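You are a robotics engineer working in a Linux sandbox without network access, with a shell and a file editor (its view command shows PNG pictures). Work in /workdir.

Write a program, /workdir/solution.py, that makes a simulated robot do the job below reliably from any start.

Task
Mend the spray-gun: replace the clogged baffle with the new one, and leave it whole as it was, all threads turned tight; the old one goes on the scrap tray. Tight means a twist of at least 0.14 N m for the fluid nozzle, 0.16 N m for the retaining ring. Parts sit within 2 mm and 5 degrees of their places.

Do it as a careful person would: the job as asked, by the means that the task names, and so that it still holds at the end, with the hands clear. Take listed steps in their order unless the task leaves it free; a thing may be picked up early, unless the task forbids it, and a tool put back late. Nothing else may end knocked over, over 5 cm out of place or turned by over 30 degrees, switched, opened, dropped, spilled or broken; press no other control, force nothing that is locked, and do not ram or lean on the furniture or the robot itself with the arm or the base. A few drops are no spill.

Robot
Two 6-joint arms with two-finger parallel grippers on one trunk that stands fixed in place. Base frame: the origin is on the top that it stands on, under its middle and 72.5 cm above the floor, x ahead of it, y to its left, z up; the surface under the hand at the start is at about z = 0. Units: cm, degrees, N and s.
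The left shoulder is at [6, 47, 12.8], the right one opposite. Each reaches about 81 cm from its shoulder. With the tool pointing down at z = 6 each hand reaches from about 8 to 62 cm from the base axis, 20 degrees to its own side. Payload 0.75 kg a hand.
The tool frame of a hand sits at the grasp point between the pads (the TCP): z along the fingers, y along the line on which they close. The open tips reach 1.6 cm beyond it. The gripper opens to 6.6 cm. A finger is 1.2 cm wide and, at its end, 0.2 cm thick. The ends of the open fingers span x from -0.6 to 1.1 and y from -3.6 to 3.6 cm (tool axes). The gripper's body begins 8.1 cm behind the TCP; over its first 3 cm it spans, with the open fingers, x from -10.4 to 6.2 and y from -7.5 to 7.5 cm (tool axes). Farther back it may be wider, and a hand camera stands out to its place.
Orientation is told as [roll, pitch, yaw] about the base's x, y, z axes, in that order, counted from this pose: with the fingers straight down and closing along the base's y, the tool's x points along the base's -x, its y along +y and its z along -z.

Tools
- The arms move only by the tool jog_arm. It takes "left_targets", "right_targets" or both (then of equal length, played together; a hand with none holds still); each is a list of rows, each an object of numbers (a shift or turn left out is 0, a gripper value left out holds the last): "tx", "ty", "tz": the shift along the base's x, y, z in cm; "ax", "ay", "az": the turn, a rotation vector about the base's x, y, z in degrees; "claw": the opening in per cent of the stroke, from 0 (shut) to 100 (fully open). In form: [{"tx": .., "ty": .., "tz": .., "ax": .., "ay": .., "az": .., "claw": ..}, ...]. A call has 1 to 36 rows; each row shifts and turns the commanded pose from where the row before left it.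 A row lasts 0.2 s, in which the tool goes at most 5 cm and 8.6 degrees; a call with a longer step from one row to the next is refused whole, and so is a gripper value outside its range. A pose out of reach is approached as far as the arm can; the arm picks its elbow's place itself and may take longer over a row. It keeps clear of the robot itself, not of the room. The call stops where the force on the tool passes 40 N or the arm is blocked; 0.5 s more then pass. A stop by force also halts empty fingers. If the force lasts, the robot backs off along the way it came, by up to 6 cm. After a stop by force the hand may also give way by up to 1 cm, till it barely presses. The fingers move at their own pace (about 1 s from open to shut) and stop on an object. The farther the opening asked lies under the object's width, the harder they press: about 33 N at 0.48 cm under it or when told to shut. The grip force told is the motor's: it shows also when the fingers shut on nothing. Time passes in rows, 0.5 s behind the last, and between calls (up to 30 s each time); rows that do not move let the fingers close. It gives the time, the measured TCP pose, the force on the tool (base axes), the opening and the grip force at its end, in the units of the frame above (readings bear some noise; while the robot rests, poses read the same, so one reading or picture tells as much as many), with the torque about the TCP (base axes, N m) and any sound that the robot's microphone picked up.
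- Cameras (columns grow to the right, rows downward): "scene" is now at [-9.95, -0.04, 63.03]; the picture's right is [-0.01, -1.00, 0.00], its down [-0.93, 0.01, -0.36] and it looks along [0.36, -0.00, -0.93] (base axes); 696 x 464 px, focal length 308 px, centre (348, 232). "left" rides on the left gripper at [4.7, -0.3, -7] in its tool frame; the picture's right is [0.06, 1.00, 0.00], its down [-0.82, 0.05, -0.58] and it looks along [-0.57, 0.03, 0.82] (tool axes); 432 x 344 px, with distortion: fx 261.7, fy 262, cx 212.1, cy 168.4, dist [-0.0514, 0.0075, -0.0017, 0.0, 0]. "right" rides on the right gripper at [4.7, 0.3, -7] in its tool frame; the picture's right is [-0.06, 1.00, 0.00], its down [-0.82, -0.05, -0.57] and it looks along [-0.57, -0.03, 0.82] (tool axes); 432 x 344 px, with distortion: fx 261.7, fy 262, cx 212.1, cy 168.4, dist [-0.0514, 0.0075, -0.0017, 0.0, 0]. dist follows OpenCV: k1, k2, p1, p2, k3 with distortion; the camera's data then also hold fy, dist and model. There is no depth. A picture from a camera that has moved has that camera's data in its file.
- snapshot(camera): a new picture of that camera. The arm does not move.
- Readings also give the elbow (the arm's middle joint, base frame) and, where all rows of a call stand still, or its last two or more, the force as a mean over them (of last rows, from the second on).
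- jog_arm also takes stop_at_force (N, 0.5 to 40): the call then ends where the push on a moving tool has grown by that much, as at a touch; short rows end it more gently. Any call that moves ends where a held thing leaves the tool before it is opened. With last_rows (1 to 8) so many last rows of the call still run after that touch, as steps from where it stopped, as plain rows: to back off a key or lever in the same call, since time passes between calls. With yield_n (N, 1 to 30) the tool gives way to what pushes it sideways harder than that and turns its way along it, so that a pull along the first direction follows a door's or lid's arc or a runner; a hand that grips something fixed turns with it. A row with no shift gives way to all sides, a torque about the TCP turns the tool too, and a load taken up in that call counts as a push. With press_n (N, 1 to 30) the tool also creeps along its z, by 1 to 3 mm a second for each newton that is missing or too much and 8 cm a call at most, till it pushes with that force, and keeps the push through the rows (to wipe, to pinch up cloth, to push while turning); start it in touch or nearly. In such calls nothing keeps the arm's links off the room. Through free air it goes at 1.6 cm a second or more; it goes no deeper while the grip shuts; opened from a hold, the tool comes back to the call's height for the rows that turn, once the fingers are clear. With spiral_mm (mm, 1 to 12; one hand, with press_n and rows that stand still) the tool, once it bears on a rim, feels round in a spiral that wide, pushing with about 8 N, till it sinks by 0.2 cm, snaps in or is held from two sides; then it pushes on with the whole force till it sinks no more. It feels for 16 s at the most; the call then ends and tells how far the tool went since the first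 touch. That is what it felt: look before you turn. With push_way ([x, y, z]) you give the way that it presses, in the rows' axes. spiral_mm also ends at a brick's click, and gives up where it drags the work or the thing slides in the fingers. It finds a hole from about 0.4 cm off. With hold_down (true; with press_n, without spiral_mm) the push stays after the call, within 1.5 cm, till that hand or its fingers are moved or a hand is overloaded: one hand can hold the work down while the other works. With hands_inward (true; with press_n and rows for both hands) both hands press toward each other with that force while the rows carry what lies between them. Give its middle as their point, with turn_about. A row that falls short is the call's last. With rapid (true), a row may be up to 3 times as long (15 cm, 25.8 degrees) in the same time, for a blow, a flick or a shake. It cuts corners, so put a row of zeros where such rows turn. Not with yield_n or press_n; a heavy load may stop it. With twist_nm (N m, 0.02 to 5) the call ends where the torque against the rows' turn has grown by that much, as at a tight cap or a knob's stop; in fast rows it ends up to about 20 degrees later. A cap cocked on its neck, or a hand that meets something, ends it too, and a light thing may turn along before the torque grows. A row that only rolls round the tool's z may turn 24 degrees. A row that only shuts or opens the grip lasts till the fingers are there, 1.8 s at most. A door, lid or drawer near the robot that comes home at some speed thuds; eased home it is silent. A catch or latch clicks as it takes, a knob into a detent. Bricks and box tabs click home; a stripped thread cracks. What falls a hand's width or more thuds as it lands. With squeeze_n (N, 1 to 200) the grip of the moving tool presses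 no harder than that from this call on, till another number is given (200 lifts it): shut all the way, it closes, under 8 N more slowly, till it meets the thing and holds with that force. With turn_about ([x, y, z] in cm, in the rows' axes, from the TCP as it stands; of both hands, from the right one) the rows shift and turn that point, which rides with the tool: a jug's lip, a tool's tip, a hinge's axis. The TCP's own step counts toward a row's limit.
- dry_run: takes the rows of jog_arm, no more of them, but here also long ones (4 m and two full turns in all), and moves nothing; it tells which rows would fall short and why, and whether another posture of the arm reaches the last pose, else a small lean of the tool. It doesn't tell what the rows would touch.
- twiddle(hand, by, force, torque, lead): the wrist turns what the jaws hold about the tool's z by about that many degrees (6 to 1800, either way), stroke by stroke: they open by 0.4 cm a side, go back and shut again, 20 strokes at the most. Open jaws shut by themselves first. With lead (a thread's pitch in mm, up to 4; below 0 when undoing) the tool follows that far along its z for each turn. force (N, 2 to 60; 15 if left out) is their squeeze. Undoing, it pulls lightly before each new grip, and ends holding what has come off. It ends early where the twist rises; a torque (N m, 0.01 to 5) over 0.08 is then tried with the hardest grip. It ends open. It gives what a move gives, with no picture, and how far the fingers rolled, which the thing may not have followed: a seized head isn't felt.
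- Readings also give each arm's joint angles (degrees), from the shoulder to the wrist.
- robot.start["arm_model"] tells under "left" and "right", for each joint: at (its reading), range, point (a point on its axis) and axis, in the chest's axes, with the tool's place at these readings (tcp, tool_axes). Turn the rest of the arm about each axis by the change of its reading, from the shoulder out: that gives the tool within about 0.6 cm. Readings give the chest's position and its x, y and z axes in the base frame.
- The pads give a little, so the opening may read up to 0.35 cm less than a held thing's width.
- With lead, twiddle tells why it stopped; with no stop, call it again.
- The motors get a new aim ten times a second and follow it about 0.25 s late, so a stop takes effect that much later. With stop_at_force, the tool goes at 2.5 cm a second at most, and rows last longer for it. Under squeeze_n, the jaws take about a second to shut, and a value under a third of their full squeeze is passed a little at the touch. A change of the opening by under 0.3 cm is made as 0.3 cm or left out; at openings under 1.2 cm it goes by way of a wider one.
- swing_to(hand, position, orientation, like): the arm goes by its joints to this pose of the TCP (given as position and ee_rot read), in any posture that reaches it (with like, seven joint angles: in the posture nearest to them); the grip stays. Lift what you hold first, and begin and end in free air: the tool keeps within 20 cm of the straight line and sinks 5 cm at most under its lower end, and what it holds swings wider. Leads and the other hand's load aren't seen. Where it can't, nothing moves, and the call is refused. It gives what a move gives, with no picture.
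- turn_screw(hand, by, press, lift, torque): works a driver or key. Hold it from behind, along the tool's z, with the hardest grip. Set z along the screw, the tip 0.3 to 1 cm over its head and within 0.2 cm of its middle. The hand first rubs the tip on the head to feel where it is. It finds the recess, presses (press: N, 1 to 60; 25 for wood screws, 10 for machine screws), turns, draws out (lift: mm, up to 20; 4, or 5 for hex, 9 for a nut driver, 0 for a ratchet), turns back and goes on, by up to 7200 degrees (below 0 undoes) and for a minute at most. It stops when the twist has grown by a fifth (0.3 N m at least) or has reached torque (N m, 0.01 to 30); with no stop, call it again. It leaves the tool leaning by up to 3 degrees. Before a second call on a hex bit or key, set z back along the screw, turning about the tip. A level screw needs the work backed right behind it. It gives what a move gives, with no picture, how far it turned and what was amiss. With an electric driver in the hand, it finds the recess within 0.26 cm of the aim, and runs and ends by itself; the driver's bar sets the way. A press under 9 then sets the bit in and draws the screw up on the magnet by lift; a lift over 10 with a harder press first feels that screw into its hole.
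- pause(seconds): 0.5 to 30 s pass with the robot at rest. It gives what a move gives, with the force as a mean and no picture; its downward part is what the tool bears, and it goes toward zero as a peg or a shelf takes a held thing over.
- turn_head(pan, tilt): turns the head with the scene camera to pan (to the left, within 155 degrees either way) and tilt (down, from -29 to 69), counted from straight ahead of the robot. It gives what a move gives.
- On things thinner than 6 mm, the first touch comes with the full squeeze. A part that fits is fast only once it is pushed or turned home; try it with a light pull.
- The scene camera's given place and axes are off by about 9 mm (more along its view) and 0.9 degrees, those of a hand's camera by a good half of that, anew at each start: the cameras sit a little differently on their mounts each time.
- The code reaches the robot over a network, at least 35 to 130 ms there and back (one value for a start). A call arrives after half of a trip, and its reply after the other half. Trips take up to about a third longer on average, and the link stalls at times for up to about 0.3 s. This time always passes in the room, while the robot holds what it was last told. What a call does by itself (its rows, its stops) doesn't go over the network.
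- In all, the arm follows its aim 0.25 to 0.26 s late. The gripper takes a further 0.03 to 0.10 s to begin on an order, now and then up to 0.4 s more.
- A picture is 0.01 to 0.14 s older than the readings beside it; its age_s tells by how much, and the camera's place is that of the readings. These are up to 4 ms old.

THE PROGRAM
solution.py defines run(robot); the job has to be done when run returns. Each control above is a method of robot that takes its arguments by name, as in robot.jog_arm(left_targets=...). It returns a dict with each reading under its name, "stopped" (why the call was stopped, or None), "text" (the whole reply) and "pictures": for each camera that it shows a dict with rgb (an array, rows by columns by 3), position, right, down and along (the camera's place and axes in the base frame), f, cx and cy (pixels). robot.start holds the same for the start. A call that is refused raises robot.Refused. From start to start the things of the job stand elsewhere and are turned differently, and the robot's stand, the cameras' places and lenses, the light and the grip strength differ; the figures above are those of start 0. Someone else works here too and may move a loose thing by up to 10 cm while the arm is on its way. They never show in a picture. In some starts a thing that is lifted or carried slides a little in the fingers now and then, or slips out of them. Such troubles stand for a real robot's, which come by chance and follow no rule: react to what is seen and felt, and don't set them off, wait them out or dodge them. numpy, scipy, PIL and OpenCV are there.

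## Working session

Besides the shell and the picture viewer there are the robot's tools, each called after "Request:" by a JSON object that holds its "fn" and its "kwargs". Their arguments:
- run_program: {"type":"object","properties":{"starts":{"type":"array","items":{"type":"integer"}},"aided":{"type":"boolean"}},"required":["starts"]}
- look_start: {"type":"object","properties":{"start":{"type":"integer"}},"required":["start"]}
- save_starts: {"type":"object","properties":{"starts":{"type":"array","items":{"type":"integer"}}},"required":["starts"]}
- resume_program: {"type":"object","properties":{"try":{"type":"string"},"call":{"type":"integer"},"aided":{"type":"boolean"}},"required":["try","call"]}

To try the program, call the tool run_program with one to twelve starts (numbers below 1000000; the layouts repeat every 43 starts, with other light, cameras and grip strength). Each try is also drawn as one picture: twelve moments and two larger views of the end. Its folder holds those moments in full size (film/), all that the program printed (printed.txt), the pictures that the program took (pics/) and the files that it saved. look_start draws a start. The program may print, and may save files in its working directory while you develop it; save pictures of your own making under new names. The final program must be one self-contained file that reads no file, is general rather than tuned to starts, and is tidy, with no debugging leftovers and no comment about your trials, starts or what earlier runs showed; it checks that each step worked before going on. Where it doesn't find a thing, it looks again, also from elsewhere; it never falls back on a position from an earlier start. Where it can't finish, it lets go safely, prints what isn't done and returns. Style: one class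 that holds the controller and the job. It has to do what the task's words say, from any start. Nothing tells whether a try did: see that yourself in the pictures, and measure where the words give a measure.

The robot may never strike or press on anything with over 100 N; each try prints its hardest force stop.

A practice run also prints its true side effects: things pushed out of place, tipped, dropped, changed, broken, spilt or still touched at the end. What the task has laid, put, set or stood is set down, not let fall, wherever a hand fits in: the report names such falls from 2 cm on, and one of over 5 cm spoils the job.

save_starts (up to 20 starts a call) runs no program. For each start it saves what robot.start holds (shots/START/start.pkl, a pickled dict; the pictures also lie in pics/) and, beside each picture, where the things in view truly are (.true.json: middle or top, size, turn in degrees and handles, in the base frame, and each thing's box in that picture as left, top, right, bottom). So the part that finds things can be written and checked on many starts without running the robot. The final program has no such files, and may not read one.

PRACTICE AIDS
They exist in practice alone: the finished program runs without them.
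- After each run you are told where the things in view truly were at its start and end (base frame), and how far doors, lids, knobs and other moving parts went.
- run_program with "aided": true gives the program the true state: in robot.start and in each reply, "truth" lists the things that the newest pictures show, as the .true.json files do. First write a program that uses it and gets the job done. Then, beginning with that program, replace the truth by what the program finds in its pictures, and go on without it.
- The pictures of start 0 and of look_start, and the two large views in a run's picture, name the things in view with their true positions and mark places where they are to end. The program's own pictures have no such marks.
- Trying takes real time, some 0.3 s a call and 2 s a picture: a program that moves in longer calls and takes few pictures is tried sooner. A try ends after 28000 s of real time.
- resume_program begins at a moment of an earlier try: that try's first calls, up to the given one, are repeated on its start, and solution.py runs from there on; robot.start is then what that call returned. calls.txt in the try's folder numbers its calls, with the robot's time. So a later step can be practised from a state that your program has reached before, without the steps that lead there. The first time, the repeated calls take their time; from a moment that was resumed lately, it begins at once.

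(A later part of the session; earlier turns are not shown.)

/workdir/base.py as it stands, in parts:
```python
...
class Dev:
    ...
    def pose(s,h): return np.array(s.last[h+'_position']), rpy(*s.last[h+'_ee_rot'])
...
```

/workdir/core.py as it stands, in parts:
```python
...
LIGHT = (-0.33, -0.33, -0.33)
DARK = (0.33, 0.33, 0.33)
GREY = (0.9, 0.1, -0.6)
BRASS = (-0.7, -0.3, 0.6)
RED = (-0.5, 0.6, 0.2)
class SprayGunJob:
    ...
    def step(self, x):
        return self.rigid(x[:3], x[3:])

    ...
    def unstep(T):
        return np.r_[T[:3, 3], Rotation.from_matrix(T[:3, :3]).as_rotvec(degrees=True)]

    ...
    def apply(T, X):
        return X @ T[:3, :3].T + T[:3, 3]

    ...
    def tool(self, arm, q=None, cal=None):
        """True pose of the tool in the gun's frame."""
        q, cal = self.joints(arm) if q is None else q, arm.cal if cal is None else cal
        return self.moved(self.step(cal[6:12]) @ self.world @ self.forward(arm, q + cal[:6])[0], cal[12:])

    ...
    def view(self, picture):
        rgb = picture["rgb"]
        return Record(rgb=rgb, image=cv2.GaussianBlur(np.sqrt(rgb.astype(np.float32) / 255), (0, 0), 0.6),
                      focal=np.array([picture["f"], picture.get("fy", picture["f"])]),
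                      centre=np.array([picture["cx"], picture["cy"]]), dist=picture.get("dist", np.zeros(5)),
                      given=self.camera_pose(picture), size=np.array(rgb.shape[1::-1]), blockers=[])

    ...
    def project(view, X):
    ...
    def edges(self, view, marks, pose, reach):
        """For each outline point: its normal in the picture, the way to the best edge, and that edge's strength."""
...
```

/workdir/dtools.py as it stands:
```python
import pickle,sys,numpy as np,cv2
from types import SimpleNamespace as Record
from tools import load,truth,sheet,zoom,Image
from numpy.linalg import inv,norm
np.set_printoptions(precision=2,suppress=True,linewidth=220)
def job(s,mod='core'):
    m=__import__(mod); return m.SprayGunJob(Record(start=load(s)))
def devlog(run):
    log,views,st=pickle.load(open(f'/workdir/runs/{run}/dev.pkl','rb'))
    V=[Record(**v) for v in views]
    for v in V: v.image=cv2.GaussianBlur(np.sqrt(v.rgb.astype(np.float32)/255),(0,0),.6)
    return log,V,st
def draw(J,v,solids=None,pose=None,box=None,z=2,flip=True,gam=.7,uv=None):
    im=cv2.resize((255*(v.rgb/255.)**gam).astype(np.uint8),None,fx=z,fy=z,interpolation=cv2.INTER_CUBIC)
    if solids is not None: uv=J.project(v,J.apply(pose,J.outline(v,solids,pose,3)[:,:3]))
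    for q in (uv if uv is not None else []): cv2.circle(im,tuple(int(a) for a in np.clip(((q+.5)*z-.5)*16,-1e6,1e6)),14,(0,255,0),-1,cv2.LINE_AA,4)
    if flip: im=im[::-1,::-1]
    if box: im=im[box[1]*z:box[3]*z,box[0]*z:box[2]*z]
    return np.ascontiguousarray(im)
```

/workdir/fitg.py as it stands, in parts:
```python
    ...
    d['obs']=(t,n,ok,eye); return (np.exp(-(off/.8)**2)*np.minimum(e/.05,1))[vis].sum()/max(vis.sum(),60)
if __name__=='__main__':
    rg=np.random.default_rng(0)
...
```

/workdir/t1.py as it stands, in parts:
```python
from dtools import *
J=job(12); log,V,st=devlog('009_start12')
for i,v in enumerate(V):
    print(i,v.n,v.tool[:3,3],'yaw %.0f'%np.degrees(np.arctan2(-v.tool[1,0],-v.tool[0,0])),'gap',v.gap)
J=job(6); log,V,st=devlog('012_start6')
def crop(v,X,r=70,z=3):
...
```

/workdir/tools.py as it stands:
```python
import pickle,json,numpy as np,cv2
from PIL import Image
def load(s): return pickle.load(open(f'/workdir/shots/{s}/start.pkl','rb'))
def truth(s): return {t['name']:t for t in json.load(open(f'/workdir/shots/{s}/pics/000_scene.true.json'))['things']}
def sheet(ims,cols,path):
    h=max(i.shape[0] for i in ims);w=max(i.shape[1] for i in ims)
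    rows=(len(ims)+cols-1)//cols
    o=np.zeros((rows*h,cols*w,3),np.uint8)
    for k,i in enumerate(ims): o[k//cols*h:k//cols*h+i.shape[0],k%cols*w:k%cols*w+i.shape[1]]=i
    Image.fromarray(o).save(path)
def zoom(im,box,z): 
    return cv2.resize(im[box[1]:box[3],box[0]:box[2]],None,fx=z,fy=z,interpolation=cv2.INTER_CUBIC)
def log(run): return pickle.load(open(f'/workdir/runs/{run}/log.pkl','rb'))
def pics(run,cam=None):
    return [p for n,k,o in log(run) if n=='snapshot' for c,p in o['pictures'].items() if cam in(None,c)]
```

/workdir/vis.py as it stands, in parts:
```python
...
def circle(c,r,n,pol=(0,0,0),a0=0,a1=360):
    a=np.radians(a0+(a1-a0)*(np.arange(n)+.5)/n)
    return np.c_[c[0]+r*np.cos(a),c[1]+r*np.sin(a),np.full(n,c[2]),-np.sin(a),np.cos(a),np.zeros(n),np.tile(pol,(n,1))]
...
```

View /workdir/tmp/a.png

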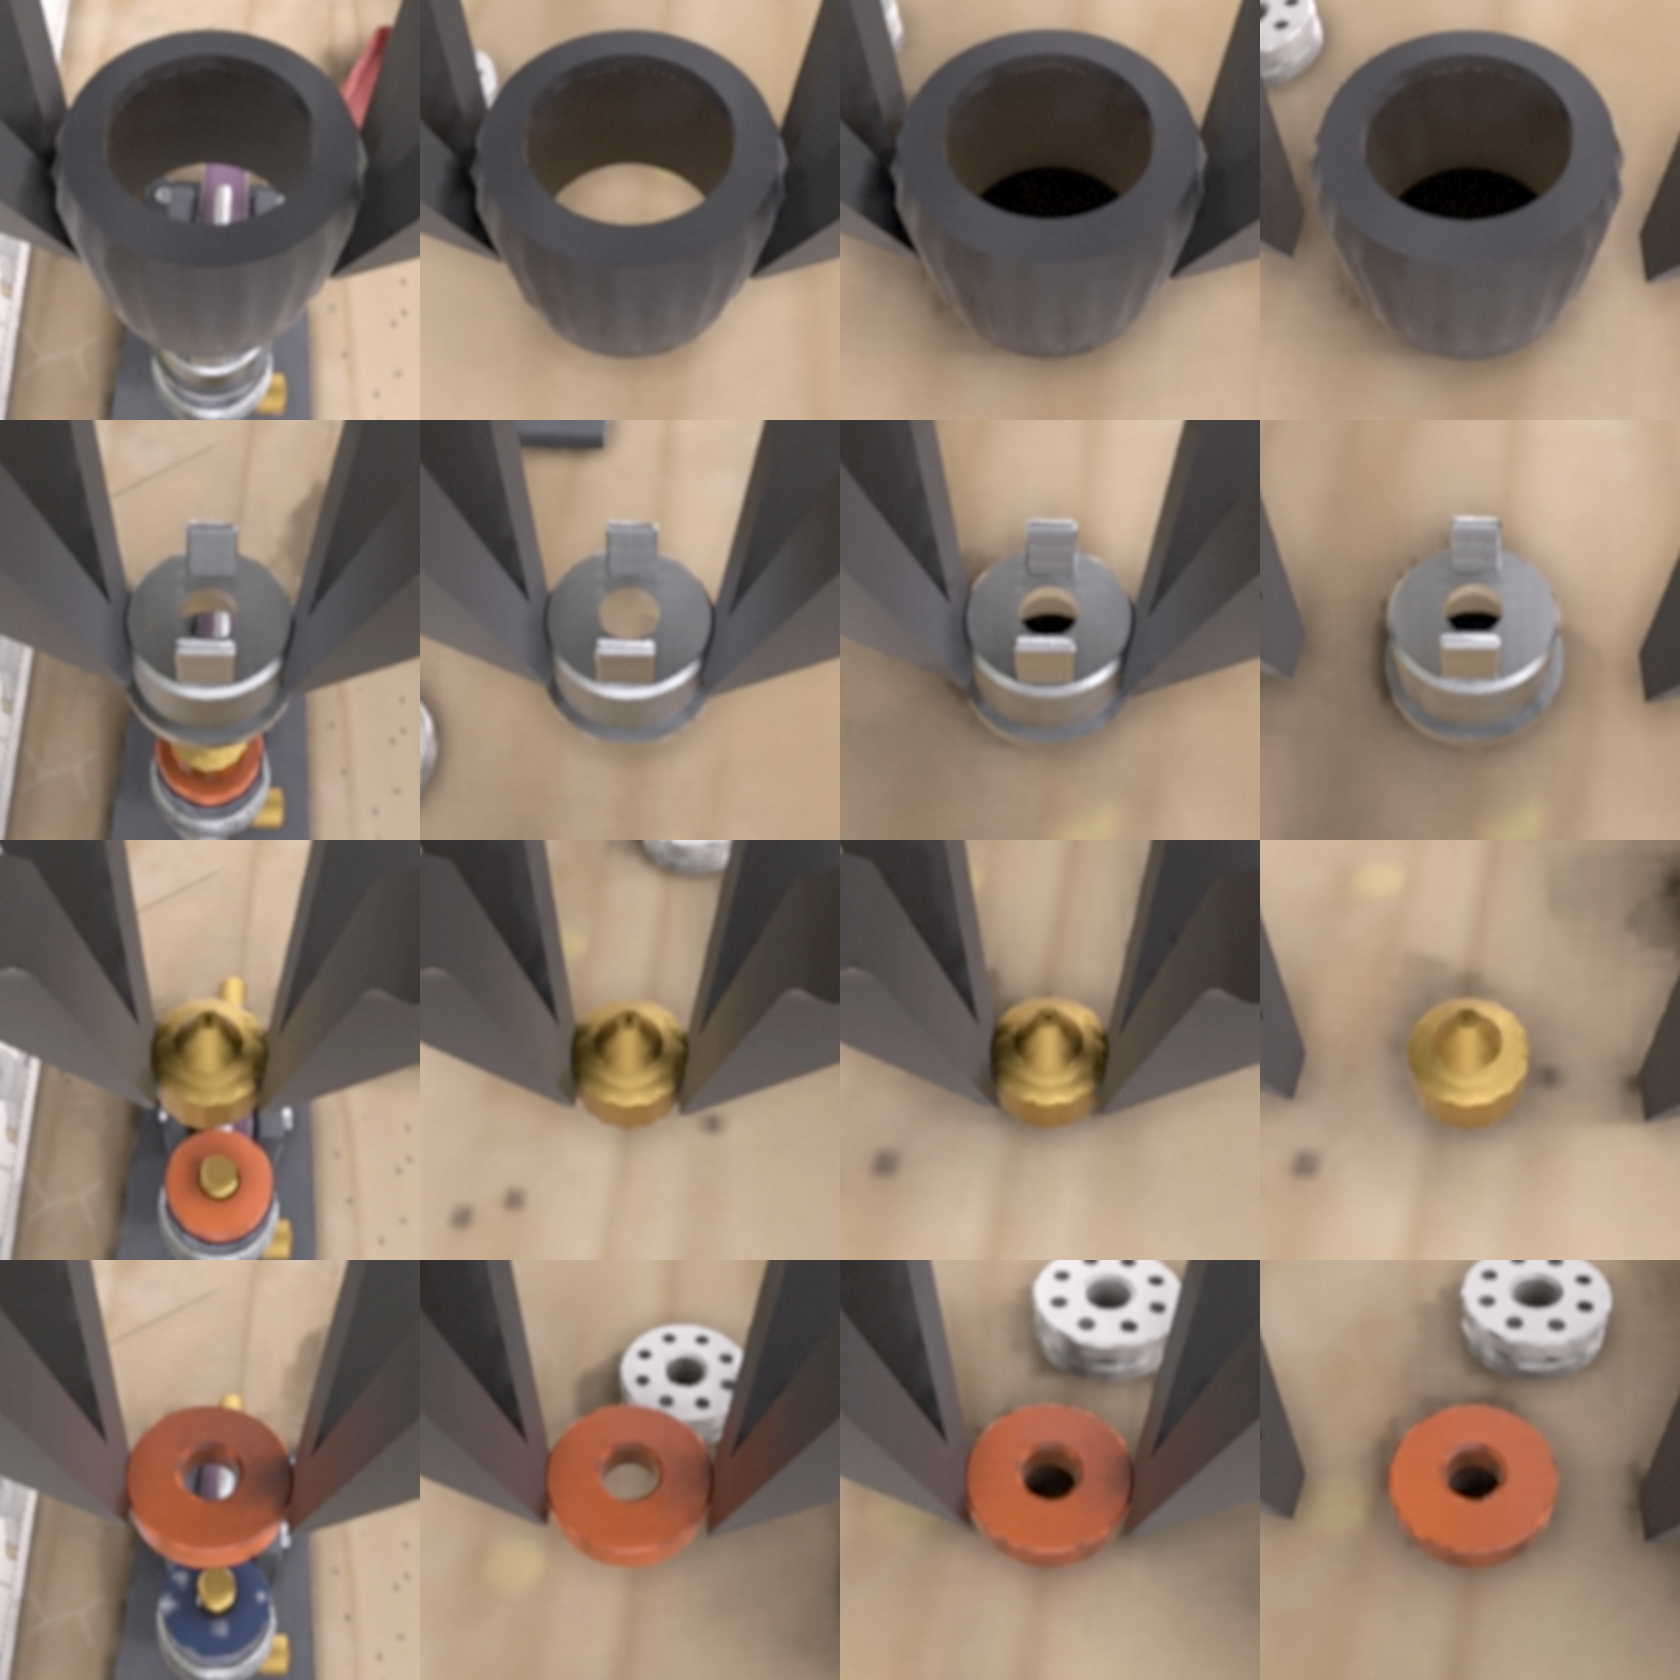

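```bash
cd /workdir && cat > ba.py <<'E'
from dtools import *
from core import *
def outline_idx(J,view,solids,pose,spacing=4.0):
    covered=np.zeros(view.rgb.shape[:2],np.uint8); found=[]
    allS=solids+[(J.apply(inv(pose),X),None) for X in view.blockers]
    offs=np.r_[0,np.cumsum([len(X) for X,_ in allS])]
    for si in range(len(allS)-1,-1,-1):
        X,edge=allS[si]
        uv=np.clip(J.project(view,J.apply(pose,X)),-3000,3000).astype(np.float32)
        rim=cv2.convexHull(uv,returnPoints=False).ravel(); rim=np.r_[rim,rim[0]]
        if edge is not None:
            along=np.r_[0,np.cumsum(norm(np.diff(uv[rim],axis=0),axis=1)+1e-6)]
            n=max(8,int(along[-1]/spacing)); s=(np.arange(n)+.5)*along[-1]/n
            k=np.searchsorted(along,s)-1; A,B=X[rim[k]],X[rim[k+1]]; f=(s-along[k])/(along[k+1]-along[k])
            P=A+(B-A)*f[:,None]; at=np.round(J.project(view,J.apply(pose,P))).astype(int)
            keep=np.all((at>3)&(at<view.size-4),axis=1); keep[keep]=covered[at[keep,1],at[keep,0]]==0
            found.append(np.c_[P,(B-A)/norm(B-A,axis=1)[:,None],np.tile(edge,(n,1)),rim[k]+offs[si],rim[k+1]+offs[si],f,np.full(n,si)][keep])
        poly=np.round(uv[rim]).astype(np.int32); cv2.fillConvexPoly(covered,poly,1); cv2.polylines(covered,[poly],True,1,4)
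    return np.vstack(found)
def bundle(J,obs,model,par,sig,shared,reaches,verbose=True):
    """obs: Record(v, stage, pose(sharedvec,e)->cam<-obj, group, e, esig); shared: {group:(vec,sig,mean)}"""
    names=[k for k in par if sig.get(k,0.3)>0]; na=len(names); p0=dict(par)
    gi={};N=na
    for g,(vec,s,m) in shared.items(): gi[g]=np.arange(N,N+len(vec)); N+=len(vec)
    for o in obs: o.ix=np.arange(N,N+6); N+=6
    for reach in reaches:
        cache={}
        for st in {o.stage for o in obs}:
            S=model(J,Record(**par),st); X0=np.vstack([X for X,_ in S])
            dX=np.array([(np.vstack([X for X,_ in model(J,Record(**{**par,k:par[k]+1e-3}),st)])-X0)/1e-3 for k in names])
            cache[st]=S,dX
        lin=[]
        for o in obs:
            S,dX=cache[o.stage]; vec=shared[o.group][0]; T=o.pose(vec,o.e); o.T=T
            M=outline_idx(J,o.v,S,T,3); X,n,off,stre=J.edges(o.v,M[:,:9],T,reach)
            g=np.c_[n,-(n*X[:,:2]).sum(1)/X[:,2]]*(o.v.focal[0]/X[:,2:])@T[:3,:3]
            Jp=np.c_[g,np.radians(np.cross(M[:,:3],g))]
            w=np.r_[vec,o.e]; m=len(vec)
            Bm=np.array([J.unstep(inv(T)@o.pose(u[:m],u[m:]))/.01 for u in w+.01*np.eye(len(w))]).T
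            a,b,f=M[:,9].astype(int),M[:,10].astype(int),M[:,11:12]
            Ja=((dX[:,a]*(1-f)+dX[:,b]*f)*g).sum(2).T
            lin.append((np.c_[Ja,Jp@Bm],np.r_[np.arange(na),gi[o.group],o.ix],off,np.clip(stre/.04-.2,0,1)))
            o.M,o.off,o.stre,o.n,o.X=M,off,stre,n,X
        dx=np.zeros(N)
        for it in range(4):
            H=np.zeros((N,N));b=np.zeros(N)
            for Jm,ix,off,tr in lin:
                w=tr/(1+((off-Jm@dx[ix])/max(.5,reach/4))**2); H[np.ix_(ix,ix)]+=Jm.T@(w[:,None]*Jm); b[ix]+=Jm.T@(w*off)
            for i,k in enumerate(names): s=sig.get(k,.3); H[i,i]+=1/s**2; b[i]-=(par[k]-p0[k])/s**2
            for g,(vec,s,m) in shared.items(): H[gi[g],gi[g]]+=1/s**2; b[gi[g]]-=(vec-m)/s**2
            for o in obs: H[o.ix,o.ix]+=1/o.esig**2; b[o.ix]-=o.e/o.esig**2
            dx=np.linalg.solve(H,b)
        for i,k in enumerate(names): par[k]+=dx[i]
        for g,(vec,s,m) in shared.items(): vec+=dx[gi[g]]
        for o,(Jm,ix,off,tr) in zip(obs,lin): o.e=o.e+dx[o.ix]; o.hit=tr*np.exp(-(off-Jm@dx[ix])**2); o.score=o.hit.mean()
        if verbose: print(reach,'score',np.mean([o.score for o in obs]))
    sd=np.sqrt(np.diag(inv(H)))
    print(', '.join('%s=%.3f'%(k,par[k]) for k in par))
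    return cache
def shot(J,o,box=None,z=3,r=None,X=(0,0,0)):
    im=cv2.resize((255*(o.v.rgb/255.)**.7).astype(np.uint8),None,fx=z,fy=z,interpolation=cv2.INTER_CUBIC)
    for q,h in zip(J.project(o.v,o.X),o.hit): cv2.circle(im,tuple(int(a) for a in ((q+.5)*z-.5)*16),16,(0,255,0) if h>.4 else (255,0,0),-1,cv2.LINE_AA,4)
    if r:
        c=J.project(o.v,J.apply(o.T,np.array(X,float))); im=cv2.getRectSubPix(im,(2*r*z,2*r*z),tuple(float(a) for a in c*z))
    return np.ascontiguousarray(im[::-1,::-1])
def report(J,obs,names=None):
    rows={}
    for o in obs:
        uv=J.project(o.v,o.X)
        smp=lambda d:cv2.remap(o.v.image,(uv+o.n*(o.off[:,None]+d))[:,None].astype(np.float32),None,cv2.INTER_LINEAR)[:,0]
        sl=smp(.75)-smp(-.75)
        for si in np.unique(o.M[:,12]):
            k=o.M[:,12]==si; rows.setdefault((o.stage,int(si)),[]).append(np.c_[o.hit[k],o.off[k],sl[k]])
    for k in sorted(rows):
        R=np.vstack(rows[k]); g=R[:,0]>.3
        print(k,len(R),'hit %.2f'%R[:,0].mean(),'off %.2f'%np.median(R[g,1]) if g.any() else '',R[g,2:].mean(0) if g.any() else '',R[g,2:].std(0) if g.any() else '')
E
cat > fg.py <<'E'
from ba import *
PURPLE=(-.5,.9,-.5)
def rod(J,a,b,r,n=20,phase=0):
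    a,b=np.array(a,float),np.array(b,float);d=(b-a)/norm(b-a);u=np.cross(d,(0,0,1));u/=norm(u);w=np.cross(u,d)
    t=np.arange(n)*2*np.pi/n+phase;c=r*(np.outer(np.cos(t),u)+np.outer(np.sin(t),w))
    return np.vstack([a+c,b+c])
par=dict(px=5,py1=4.4,py0=-13.5,pz=.8,pz0=0,sx=3.81,sy1=3.15,sy0=-12.3,sz=.9,sr=.49,
 kx0=-1.7,kx1=-3.3,kz=6.0,kr=.75,ny0=3.55,nz0=6.95,ny1=4.55,nz1=6.3,nr=1.05,fy0=-13.2,fz0=3.45,fy1=-16,fz1=2.7,fr=.7,
 cr=1.98,cz0=9.6,cz1=10.4,tr=1.85,tz=11.8,pr=.48,ptop=14.7,br=1.7,bz=13.0,er=1.55,ez=13.8,capr=1.53,capz=15.9,hr=.48,hz=15.9,
 rr=2.41,rz0=11.6,rz1=14.2,rb=2.3,rbz=10.8,rt=2.25,rtz=14.65,nor=1.1,noz=14.8)
sig=dict(tz=0,ez=0,bz=0,capz=0,pz0=0,rbz=0)
def model(J,p,stage):
    L,B=J.lathe,J.box
    S=[(B((-p.px,p.px),(p.py0,p.py1),(p.pz0,p.pz)),GREY)]
    S+=[(L((p.sr,p.sz),at=(x,y),n=12),LIGHT) for x in(-p.sx,p.sx) for y in(p.sy1,p.sy0)]
    S+=[(B((-3,3),(-9.9,-4),(.8,7)),None),(B((-3.8,3.8),(-7.6,-6.2),(1,2.6)),None),(rod(J,(0,p.fy0,p.fz0),(0,p.fy1,p.fz1),p.fr),BRASS),(rod(J,(0,-1.6,6.2),(0,-12.8,3.7),1.5,4,np.pi/4),None),(rod(J,(0,-1.6,7.3),(0,-12.3,4.6),1.3,4,np.pi/4),None)]
    S+=[(rod(J,(p.kx0,0,p.kz),(p.kx1,0,p.kz),p.kr),BRASS),(L((1.1,1.4),(1.65,3.5),(1.65,9)),None)]
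    S+=[(rod(J,(0,p.ny0,p.nz0),(0,p.ny1,p.nz1),p.nr,6),BRASS),(rod(J,(0,1.5,8.2),(0,3.3,7.1),.72),None)]
    if stage==5:
        S+=[(L((p.rb,p.rbz),(p.rr,p.rz0),(p.rr,p.rz1),(p.rt,p.rtz)),DARK)]
    else:
        S+=[(L((p.cr,p.cz0),(p.cr,p.cz1),(p.tr,p.tz)),LIGHT)]
        if stage>0: S+=[(L((p.br,p.tz),(p.br,p.bz)),DARK)]
        if stage>1: S+=[(L((p.er,p.bz),(p.er,p.ez)),RED)]
        if stage<3: S+=[(L((p.pr,[11.8,13,13.8][stage]),(p.pr,p.ptop)),(-.5,-.5,.4) if stage==2 else BRASS)]
        if stage==3: S+=[(L((p.nor,p.ez),(p.nor,p.noz)),(0,-.9,.3)),(L((.6,15),(.1,15.9)),None)]
    if stage>3:
        S+=[(L((1.75,13.8),(1.75,14.1)),None)]*(stage==4)+[(L((p.capr,14.6),(p.capr,p.capz)),None),(L((p.capr,p.capz)),LIGHT),(L((p.hr,p.hz)),DARK)]
        S+=[(B((-.4,.4),(s*.8,s*1.4),(15.9,16.8)),None) for s in(-1,1)]
    return S
obs=[];shared={}
for s,run,stages in ((6,'012_start6',{5:(2,3,4,5,6,7),4:(21,22),2:(44,45,46,47,48),1:(57,58,59,60,61),0:(70,71,72,73)}),(12,'009_start12',{5:(2,3,4,5,6),4:(18,19,20,21,22),3:(31,32,33,34)})):
    J=job(s);log,V,st=devlog(run);J.world=st['world'];A=st['left']
    shared[s]=(np.r_[A.cal[:12],np.zeros(6)],np.r_[1,1,1,2.5,2.5,3.5,1.5,1.5,.2,.3,.3,2,.02,.02,.02,.15,.15,.15],np.zeros(18))
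    if not hasattr(A,'axes'): A=J.left
    for stage,ids in stages.items():
        for i in ids:
            v=V[i]
            obs.append(Record(v=v,i=i,stage=stage,group=s,e=np.zeros(6),esig=np.array([.08,.08,.08,.3,.3,.3]),pose=lambda vec,e,J=J,A=A,v=v:inv(J.tool(A,v.q,np.r_[vec[:12],e])@v.mount@J.step(vec[12:]))))
if __name__=='__main__':
    fixed={k:0 for k in par}; fixed['px']=.001
    bundle(J,obs,model,par,fixed,shared,(10,8,6,4))
    bundle(J,obs,model,par,sig,shared,(6,6,4,4,3,3,2,2,2))
    for s in shared: print(shared[s][0])
    print(np.array([o.e for o in obs]).std(0)); print([(o.i,round(o.score,2)) for o in obs])
    report(J,obs)
    sheet([shot(J,obs[k],z=2,r=105,X=(0,0,9)) for k in (1,2,3,5,6,8,9,10,13,18,21,32)],4,'tmp/a.png')
    pickle.dump((par,shared),open('tmp/fg.pkl','wb'))
E
python3 fg.py
```

```text
10 score 0.4548211028981199
8 score 0.4694514898314012
6 score 0.4766642884543299
4 score 0.4842081462680581
px=5.000, py1=4.400, py0=-13.500, pz=0.800, pz0=0.000, sx=3.810, sy1=3.150, sy0=-12.300, sz=0.900, sr=0.490, kx0=-1.700, kx1=-3.300, kz=6.000, kr=0.750, ny0=3.550, nz0=6.950, ny1=4.550, nz1=6.300, nr=1.050, fy0=-13.200, fz0=3.450, fy1=-16.000, fz1=2.700, fr=0.700, cr=1.980, cz0=9.600, cz1=10.400, tr=1.850, tz=11.800, pr=0.480, ptop=14.700, br=1.700, bz=13.000, er=1.550, ez=13.800, capr=1.530, capz=15.900, hr=0.480, hz=15.900, rr=2.410, rz0=11.600, rz1=14.200, rb=2.300, rbz=10.800, rt=2.250, rtz=14.650, nor=1.100, noz=14.800
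6 score 0.5624290883427707
6 score 0.5728797808385429
4 score 0.5804247081580087
4 score 0.5810920906146231
3 score 0.5839413450371879
3 score 0.584164521249701
2 score 0.5846964425609065
2 score 0.5847377303104381
2 score 0.5843977441199768
px=5.053, py1=4.531, py0=-13.627, pz=0.575, pz0=0.000, sx=3.858, sy1=3.235, sy0=-12.354, sz=0.793, sr=0.528, kx0=-1.599, kx1=-3.012, kz=5.902, kr=0.777, ny0=3.632, nz0=6.826, ny1=4.586, nz1=6.231, nr=0.978, fy0=-13.166, fz0=3.153, fy1=-15.456, fz1=2.745, fr=0.755, cr=2.063, cz0=9.537, cz1=10.637, tr=1.920, tz=11.800, pr=0.500, ptop=14.766, br=1.735, bz=13.000, er=1.597, ez=13.800, capr=1.545, capz=15.900, hr=0.484, hz=15.979, rr=2.278, rz0=11.589, rz1=13.812, rb=2.244, rbz=10.800, rt=2.161, rtz=14.782, nor=1.090, noz=15.267
[ 0.52 -0.04 -0.09 -2.69 -0.11 -0.25 -1.07  0.13  0.08  0.44  0.17 -0.75 -0.01  0.03  0.01  0.22 -0.06  0.  ]
[ 0.23 -0.38  0.54 -1.76  1.02  1.32 -0.13  0.1   0.2   0.25  0.15 -0.82  0.01  0.   -0.01  0.29  0.02 -0.02]
[0.05 0.07 0.05 0.15 0.1  0.11]
[(2, np.float64(0.63)), (3, np.float64(0.63)), (4, np.float64(0.52)), (5, np.float64(0.57)), (6, np.float64(0.62)), (7, np.float64(0.66)), (21, np.float64(0.64)), (22, np.float64(0.6)), (44, np.float64(0.52)), (45, np.float64(0.49)), (46, np.float64(0.58)), (47, np.float64(0.54)), (48, np.float64(0.5)), (57, np.float64(0.53)), (58, np.float64(0.47)), (59, np.float64(0.57)), (60, np.float64(0.5)), (61, np.float64(0.53)), (70, np.float64(0.56)), (71, np.float64(0.38)), (72, np.float64(0.54)), (73, np.float64(0.47)), (2, np.float64(0.72)), (3, np.float64(0.71)), (4, np.float64(0.67)), (5, np.float64(0.66)), (6, np.float64(0.69)), (18, np.float64(0.73)), (19, np.float64(0.62)), (20, np.float64(0.53)), (21, np.float64(0.68)), (22, np.float64(0.73)), (31, np.float64(0.63)),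 (32, np.float64(0.54)), (33, np.float64(0.46)), (34, np.float64(0.61))]
(0, 0) 437 hit 0.61 off -0.04 [0.07 0.05 0.02] [0.02 0.03 0.03]
(0, 1) 33 hit 0.92 off 0.05 [-0.1  -0.1  -0.09] [0.02 0.02 0.02]
(0, 2) 22 hit 0.85 off 0.11 [-0.09 -0.09 -0.08] [0.02 0.02 0.02]
(0, 3) 44 hit 0.79 off 0.02 [-0.07 -0.07 -0.07] [0.02 0.02 0.02]
(0, 4) 2 hit 0.94 off 0.17 [-0.13 -0.13 -0.13] [0.   0.   0.01]
(0, 7) 25 hit 0.52 off -0.10 [-0.04 -0.03  0.02] [0.03 0.03 0.03]
(0, 10) 30 hit 0.90 off 0.10 [-0.11 -0.08 -0.01] [0.04 0.04 0.05]
(0, 12) 86 hit 0.51 off 0.02 [-0.08 -0.05  0.03] [0.07 0.07 0.07]
(0, 14) 249 hit 0.31 off 0.13 [-0.1  -0.1  -0.11] [0.04 0.04 0.04]
(0, 15) 155 hit 0.14 off 0.07 [-0.07 -0.05  0.01] [0.03 0.03 0.04]
(1, 0) 554 hit 0.52 off -0.02 [0.06 0.04 0.01] [0.02 0.02 0.02]
(1, 1) 46 hit 0.92 off -0.03 [-0.11 -0.11 -0.1 ] [0.01 0.01 0.01]
(1, 2) 20 hit 0.92 off 0.19 [-0.11 -0.11 -0.1 ] [0.02 0.02 0.02]
(1, 3) 62 hit 0.81 off 0.08 [-0.08 -0.08 -0.07] [0.01 0.01 0.01]
(1, 4) 4 hit 0.97 off 0.17 [-0.15 -0.15 -0.14] [0. 0. 0.]
(1, 7) 37 hit 0.47 off 0.00 [-0.04 -0.03  0.01] [0.03 0.04 0.04]
(1, 10) 64 hit 0.90 off 0.03 [-0.12 -0.08 -0.01] [0.03 0.04 0.04]
(1, 12) 81 hit 0.58 off 0.08 [-0.1  -0.07  0.  ] [0.05 0.06 0.06]
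(1, 14) 231 hit 0.35 off 0.09 [-0.1  -0.1  -0.11] [0.05 0.04 0.04]
(1, 15) 320 hit 0.54 off -0.00 [0.13 0.12 0.1 ] [0.05 0.05 0.05]
(1, 16) 164 hit 0.30 off 0.27 [-0.13 -0.1  -0.02] [0.06 0.05 0.04]
(2, 0) 554 hit 0.53 off -0.02 [0.06 0.04 0.01] [0.02 0.02 0.02]
(2, 1) 45 hit 0.92 off -0.04 [-0.11 -0.11 -0.1 ] [0.02 0.03 0.03]
(2, 2) 21 hit 0.88 off 0.20 [-0.12 -0.11 -0.11] [0.02 0.02 0.02]
(2, 3) 65 hit 0.76 off -0.01 [-0.07 -0.07 -0.07] [0.02 0.02 0.02]
(2, 4) 2 hit 1.00 off 0.05 [-0.14 -0.13 -0.13] [0.01 0.01 0.01]
(2, 7) 38 hit 0.50 off -0.04 [-0.05 -0.04  0.01] [0.03 0.03 0.04]
(2, 10) 63 hit 0.87 off -0.01 [-0.12 -0.09 -0.01] [0.04 0.04 0.05]
(2, 12) 79 hit 0.54 off 0.01 [-0.09 -0.07  0.01] [0.06 0.06 0.06]
(2, 14) 226 hit 0.32 off 0.16 [-0.09 -0.1  -0.1 ] [0.05 0.04 0.05]
(2, 15) 173 hit 0.72 off 0.06 [0.14 0.14 0.13] [0.04 0.04 0.04]
(2, 16) 299 hit 0.48 off 0.05 [-0.03  0.05  0.08] [0.05 0.05 0.04]
(2, 17) 130 hit 0.24 off 0.17 [-0.09 -0.12 -0.1 ] [0.04 0.05 0.06]
(3, 0) 382 hit 0.70 off -0.05 [0.08 0.05 0.02] [0.03 0.03 0.03]
(3, 1) 29 hit 0.90 off 0.02 [-0.15 -0.15 -0.14] [0.03 0.03 0.03]
(3, 2) 17 hit 0.86 off 0.12 [-0.12 -0.12 -0.11] [0.03 0.03 0.03]
(3, 3) 32 hit 0.79 off -0.19 [-0.1  -0.1  -0.09] [0.03 0.03 0.03]
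(3, 4) 1 hit 0.98 off -0.15 [-0.17 -0.17 -0.16] [0. 0. 0.]
(3, 7) 42 hit 0.71 off 0.07 [-0.09 -0.09 -0.03] [0.05 0.08 0.08]
(3, 10) 44 hit 0.74 off -0.00 [-0.15 -0.11 -0.02] [0.05 0.06 0.06]
(3, 12) 77 hit 0.52 off 0.02 [-0.09 -0.07  0.01] [0.08 0.09 0.08]
(3, 14) 173 hit 0.22 off -0.15 [-0.1  -0.11 -0.12] [0.07 0.06 0.06]
(3, 15) 126 hit 0.74 off 0.12 [0.19 0.19 0.18] [0.07 0.07 0.07]
(3, 16) 157 hit 0.64 off -0.13 [0.01 0.1  0.15] [0.07 0.06 0.05]
(3, 17) 177 hit 0.24 off 0.05 [-0.15 -0.18 -0.14] [0.07 0.07 0.08]
(4, 0) 700 hit 0.61 off -0.00 [0.07 0.05 0.01] [0.03 0.02 0.02]
(4, 1) 51 hit 0.93 off -0.11 [-0.12 -0.12 -0.12] [0.03 0.03 0.03]
(4, 2) 22 hit 0.92 off 0.07 [-0.13 -0.13 -0.13] [0.03 0.03 0.03]
(4, 3) 62 hit 0.83 off -0.03 [-0.08 -0.08 -0.07] [0.02 0.02 0.02]
(4, 4) 5 hit 0.97 off -0.09 [-0.14 -0.14 -0.13] [0.   0.   0.01]
(4, 7) 64 hit 0.67 off 0.05 [-0.08 -0.08 -0.03] [0.05 0.07 0.07]
(4, 10) 83 hit 0.81 off -0.01 [-0.13 -0.1  -0.01] [0.04 0.04 0.05]
(4, 12) 93 hit 0.55 off -0.01 [-0.1  -0.08  0.  ] [0.08 0.08 0.08]
(4, 14) 291 hit 0.32 off -0.10 [-0.09 -0.1  -0.11] [0.06 0.05 0.06]
(4, 15) 188 hit 0.76 off -0.16 [0.17 0.17 0.16] [0.06 0.06 0.06]
(4, 16) 53 hit 0.79 off -0.12 [-0.04  0.07  0.12] [0.06 0.05 0.04]
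(4, 19) 333 hit 0.78 off -0.02 [-0.15 -0.16 -0.16] [0.06 0.06 0.07]
(4, 20) 99 hit 0.83 off 0.14 [0.17 0.2  0.24] [0.05 0.05 0.06]
(5, 0) 1318 hit 0.59 off 0.02 [0.07 0.04 0.01] [0.03 0.02 0.02]
(5, 1) 111 hit 0.93 off -0.05 [-0.12 -0.12 -0.11] [0.03 0.03 0.03]
(5, 2) 41 hit 0.91 off 0.10 [-0.12 -0.12 -0.11] [0.04 0.04 0.04]
(5, 3) 95 hit 0.85 off 0.03 [-0.09 -0.09 -0.08] [0.02 0.02 0.02]
(5, 4) 10 hit 0.92 off 0.03 [-0.15 -0.15 -0.15] [0.03 0.03 0.03]
(5, 7) 70 hit 0.62 off -0.02 [-0.07 -0.06 -0.01] [0.04 0.04 0.04]
(5, 10) 139 hit 0.85 off 0.01 [-0.13 -0.09 -0.01] [0.03 0.03 0.03]
(5, 12) 173 hit 0.59 off 0.03 [-0.13 -0.11 -0.02] [0.06 0.06 0.05]
(5, 14) 717 hit 0.51 off 0.01 [0.1  0.1  0.08] [0.05 0.05 0.05]
(5, 16) 456 hit 0.78 off 0.01 [-0.21 -0.21 -0.21] [0.08 0.08 0.08]
(5, 17) 121 hit 0.93 off -0.11 [0.18 0.21 0.24] [0.07 0.07 0.07]
```

View /workdir/tmp/a.png

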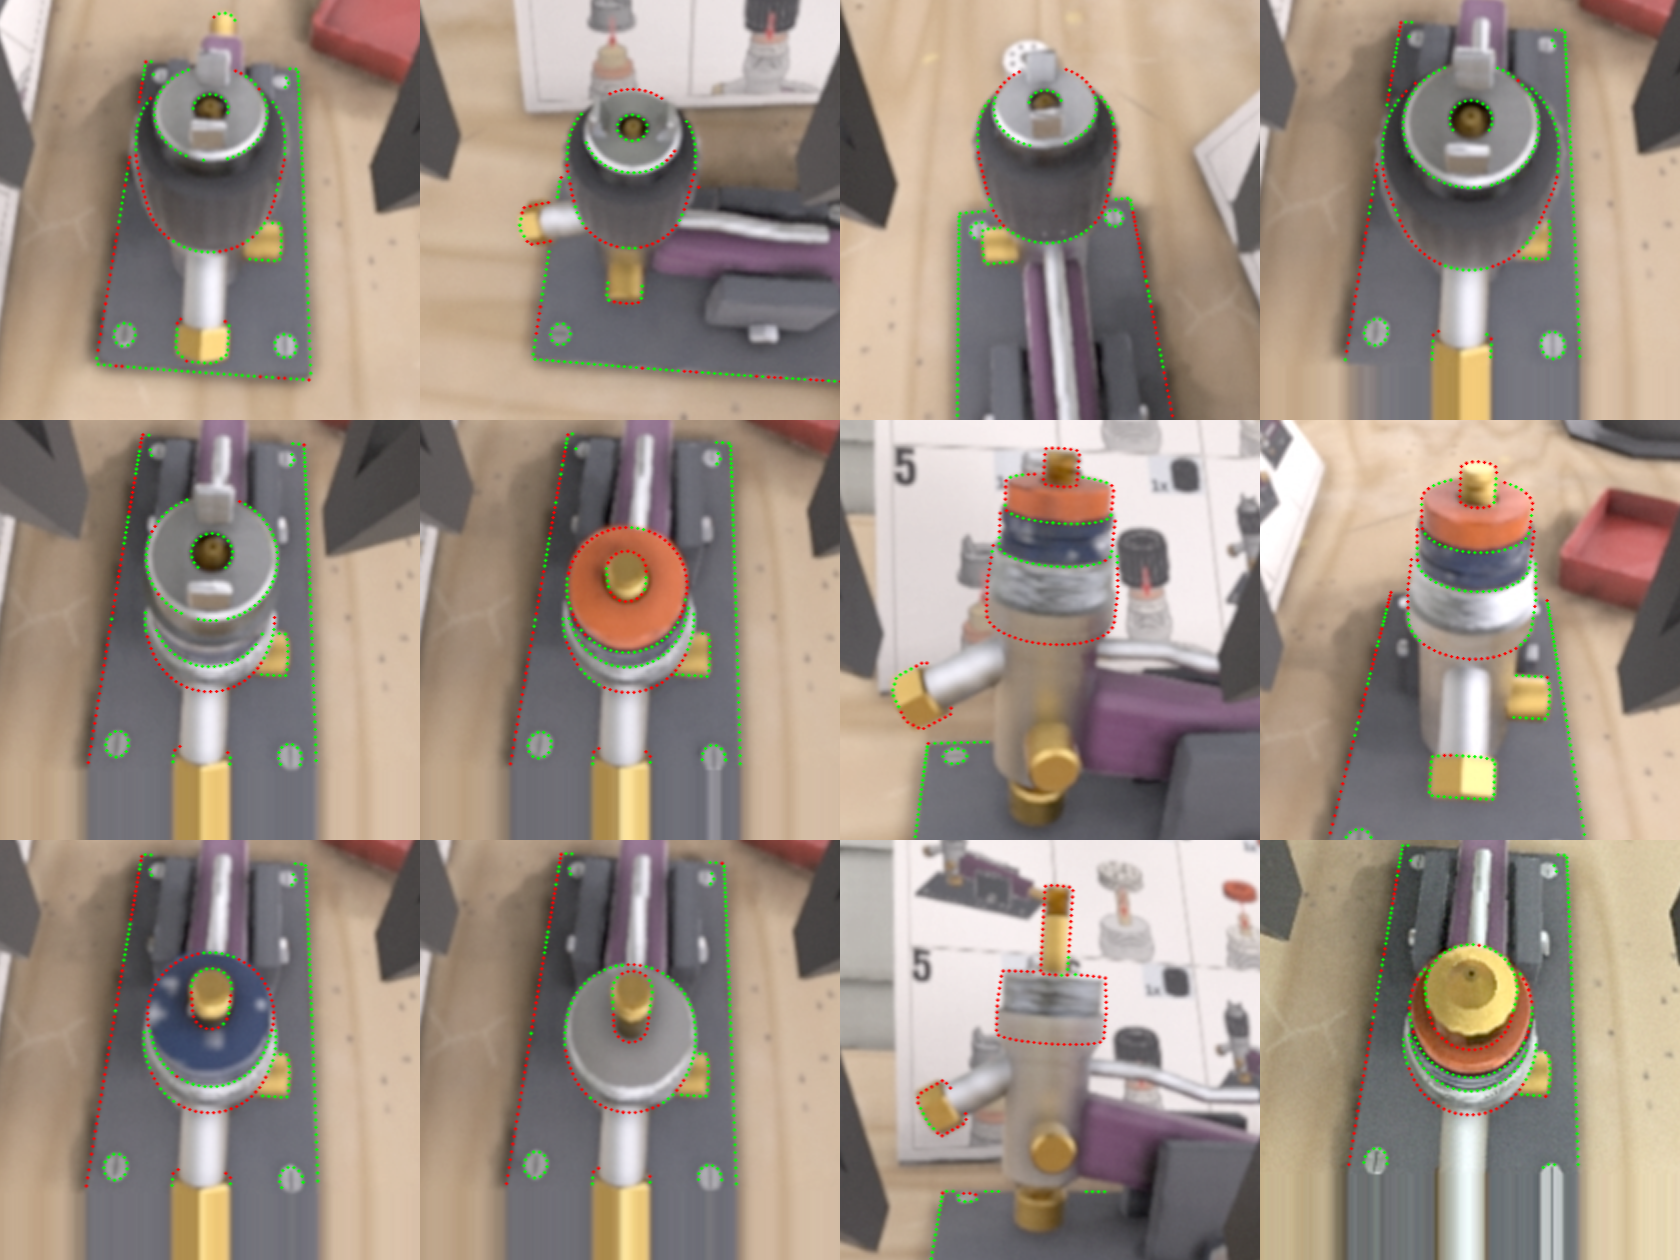

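```bash
cd /workdir && cat > t1.py <<'E'
from dtools import *
sheet([cv2.resize(load(s)['pictures']['scene']['rgb'],None,fx=.62,fy=.62,interpolation=cv2.INTER_AREA) for s in range(20)],4,'tmp/a.png')
E
python3 t1.py
```

```text
(no output)
```

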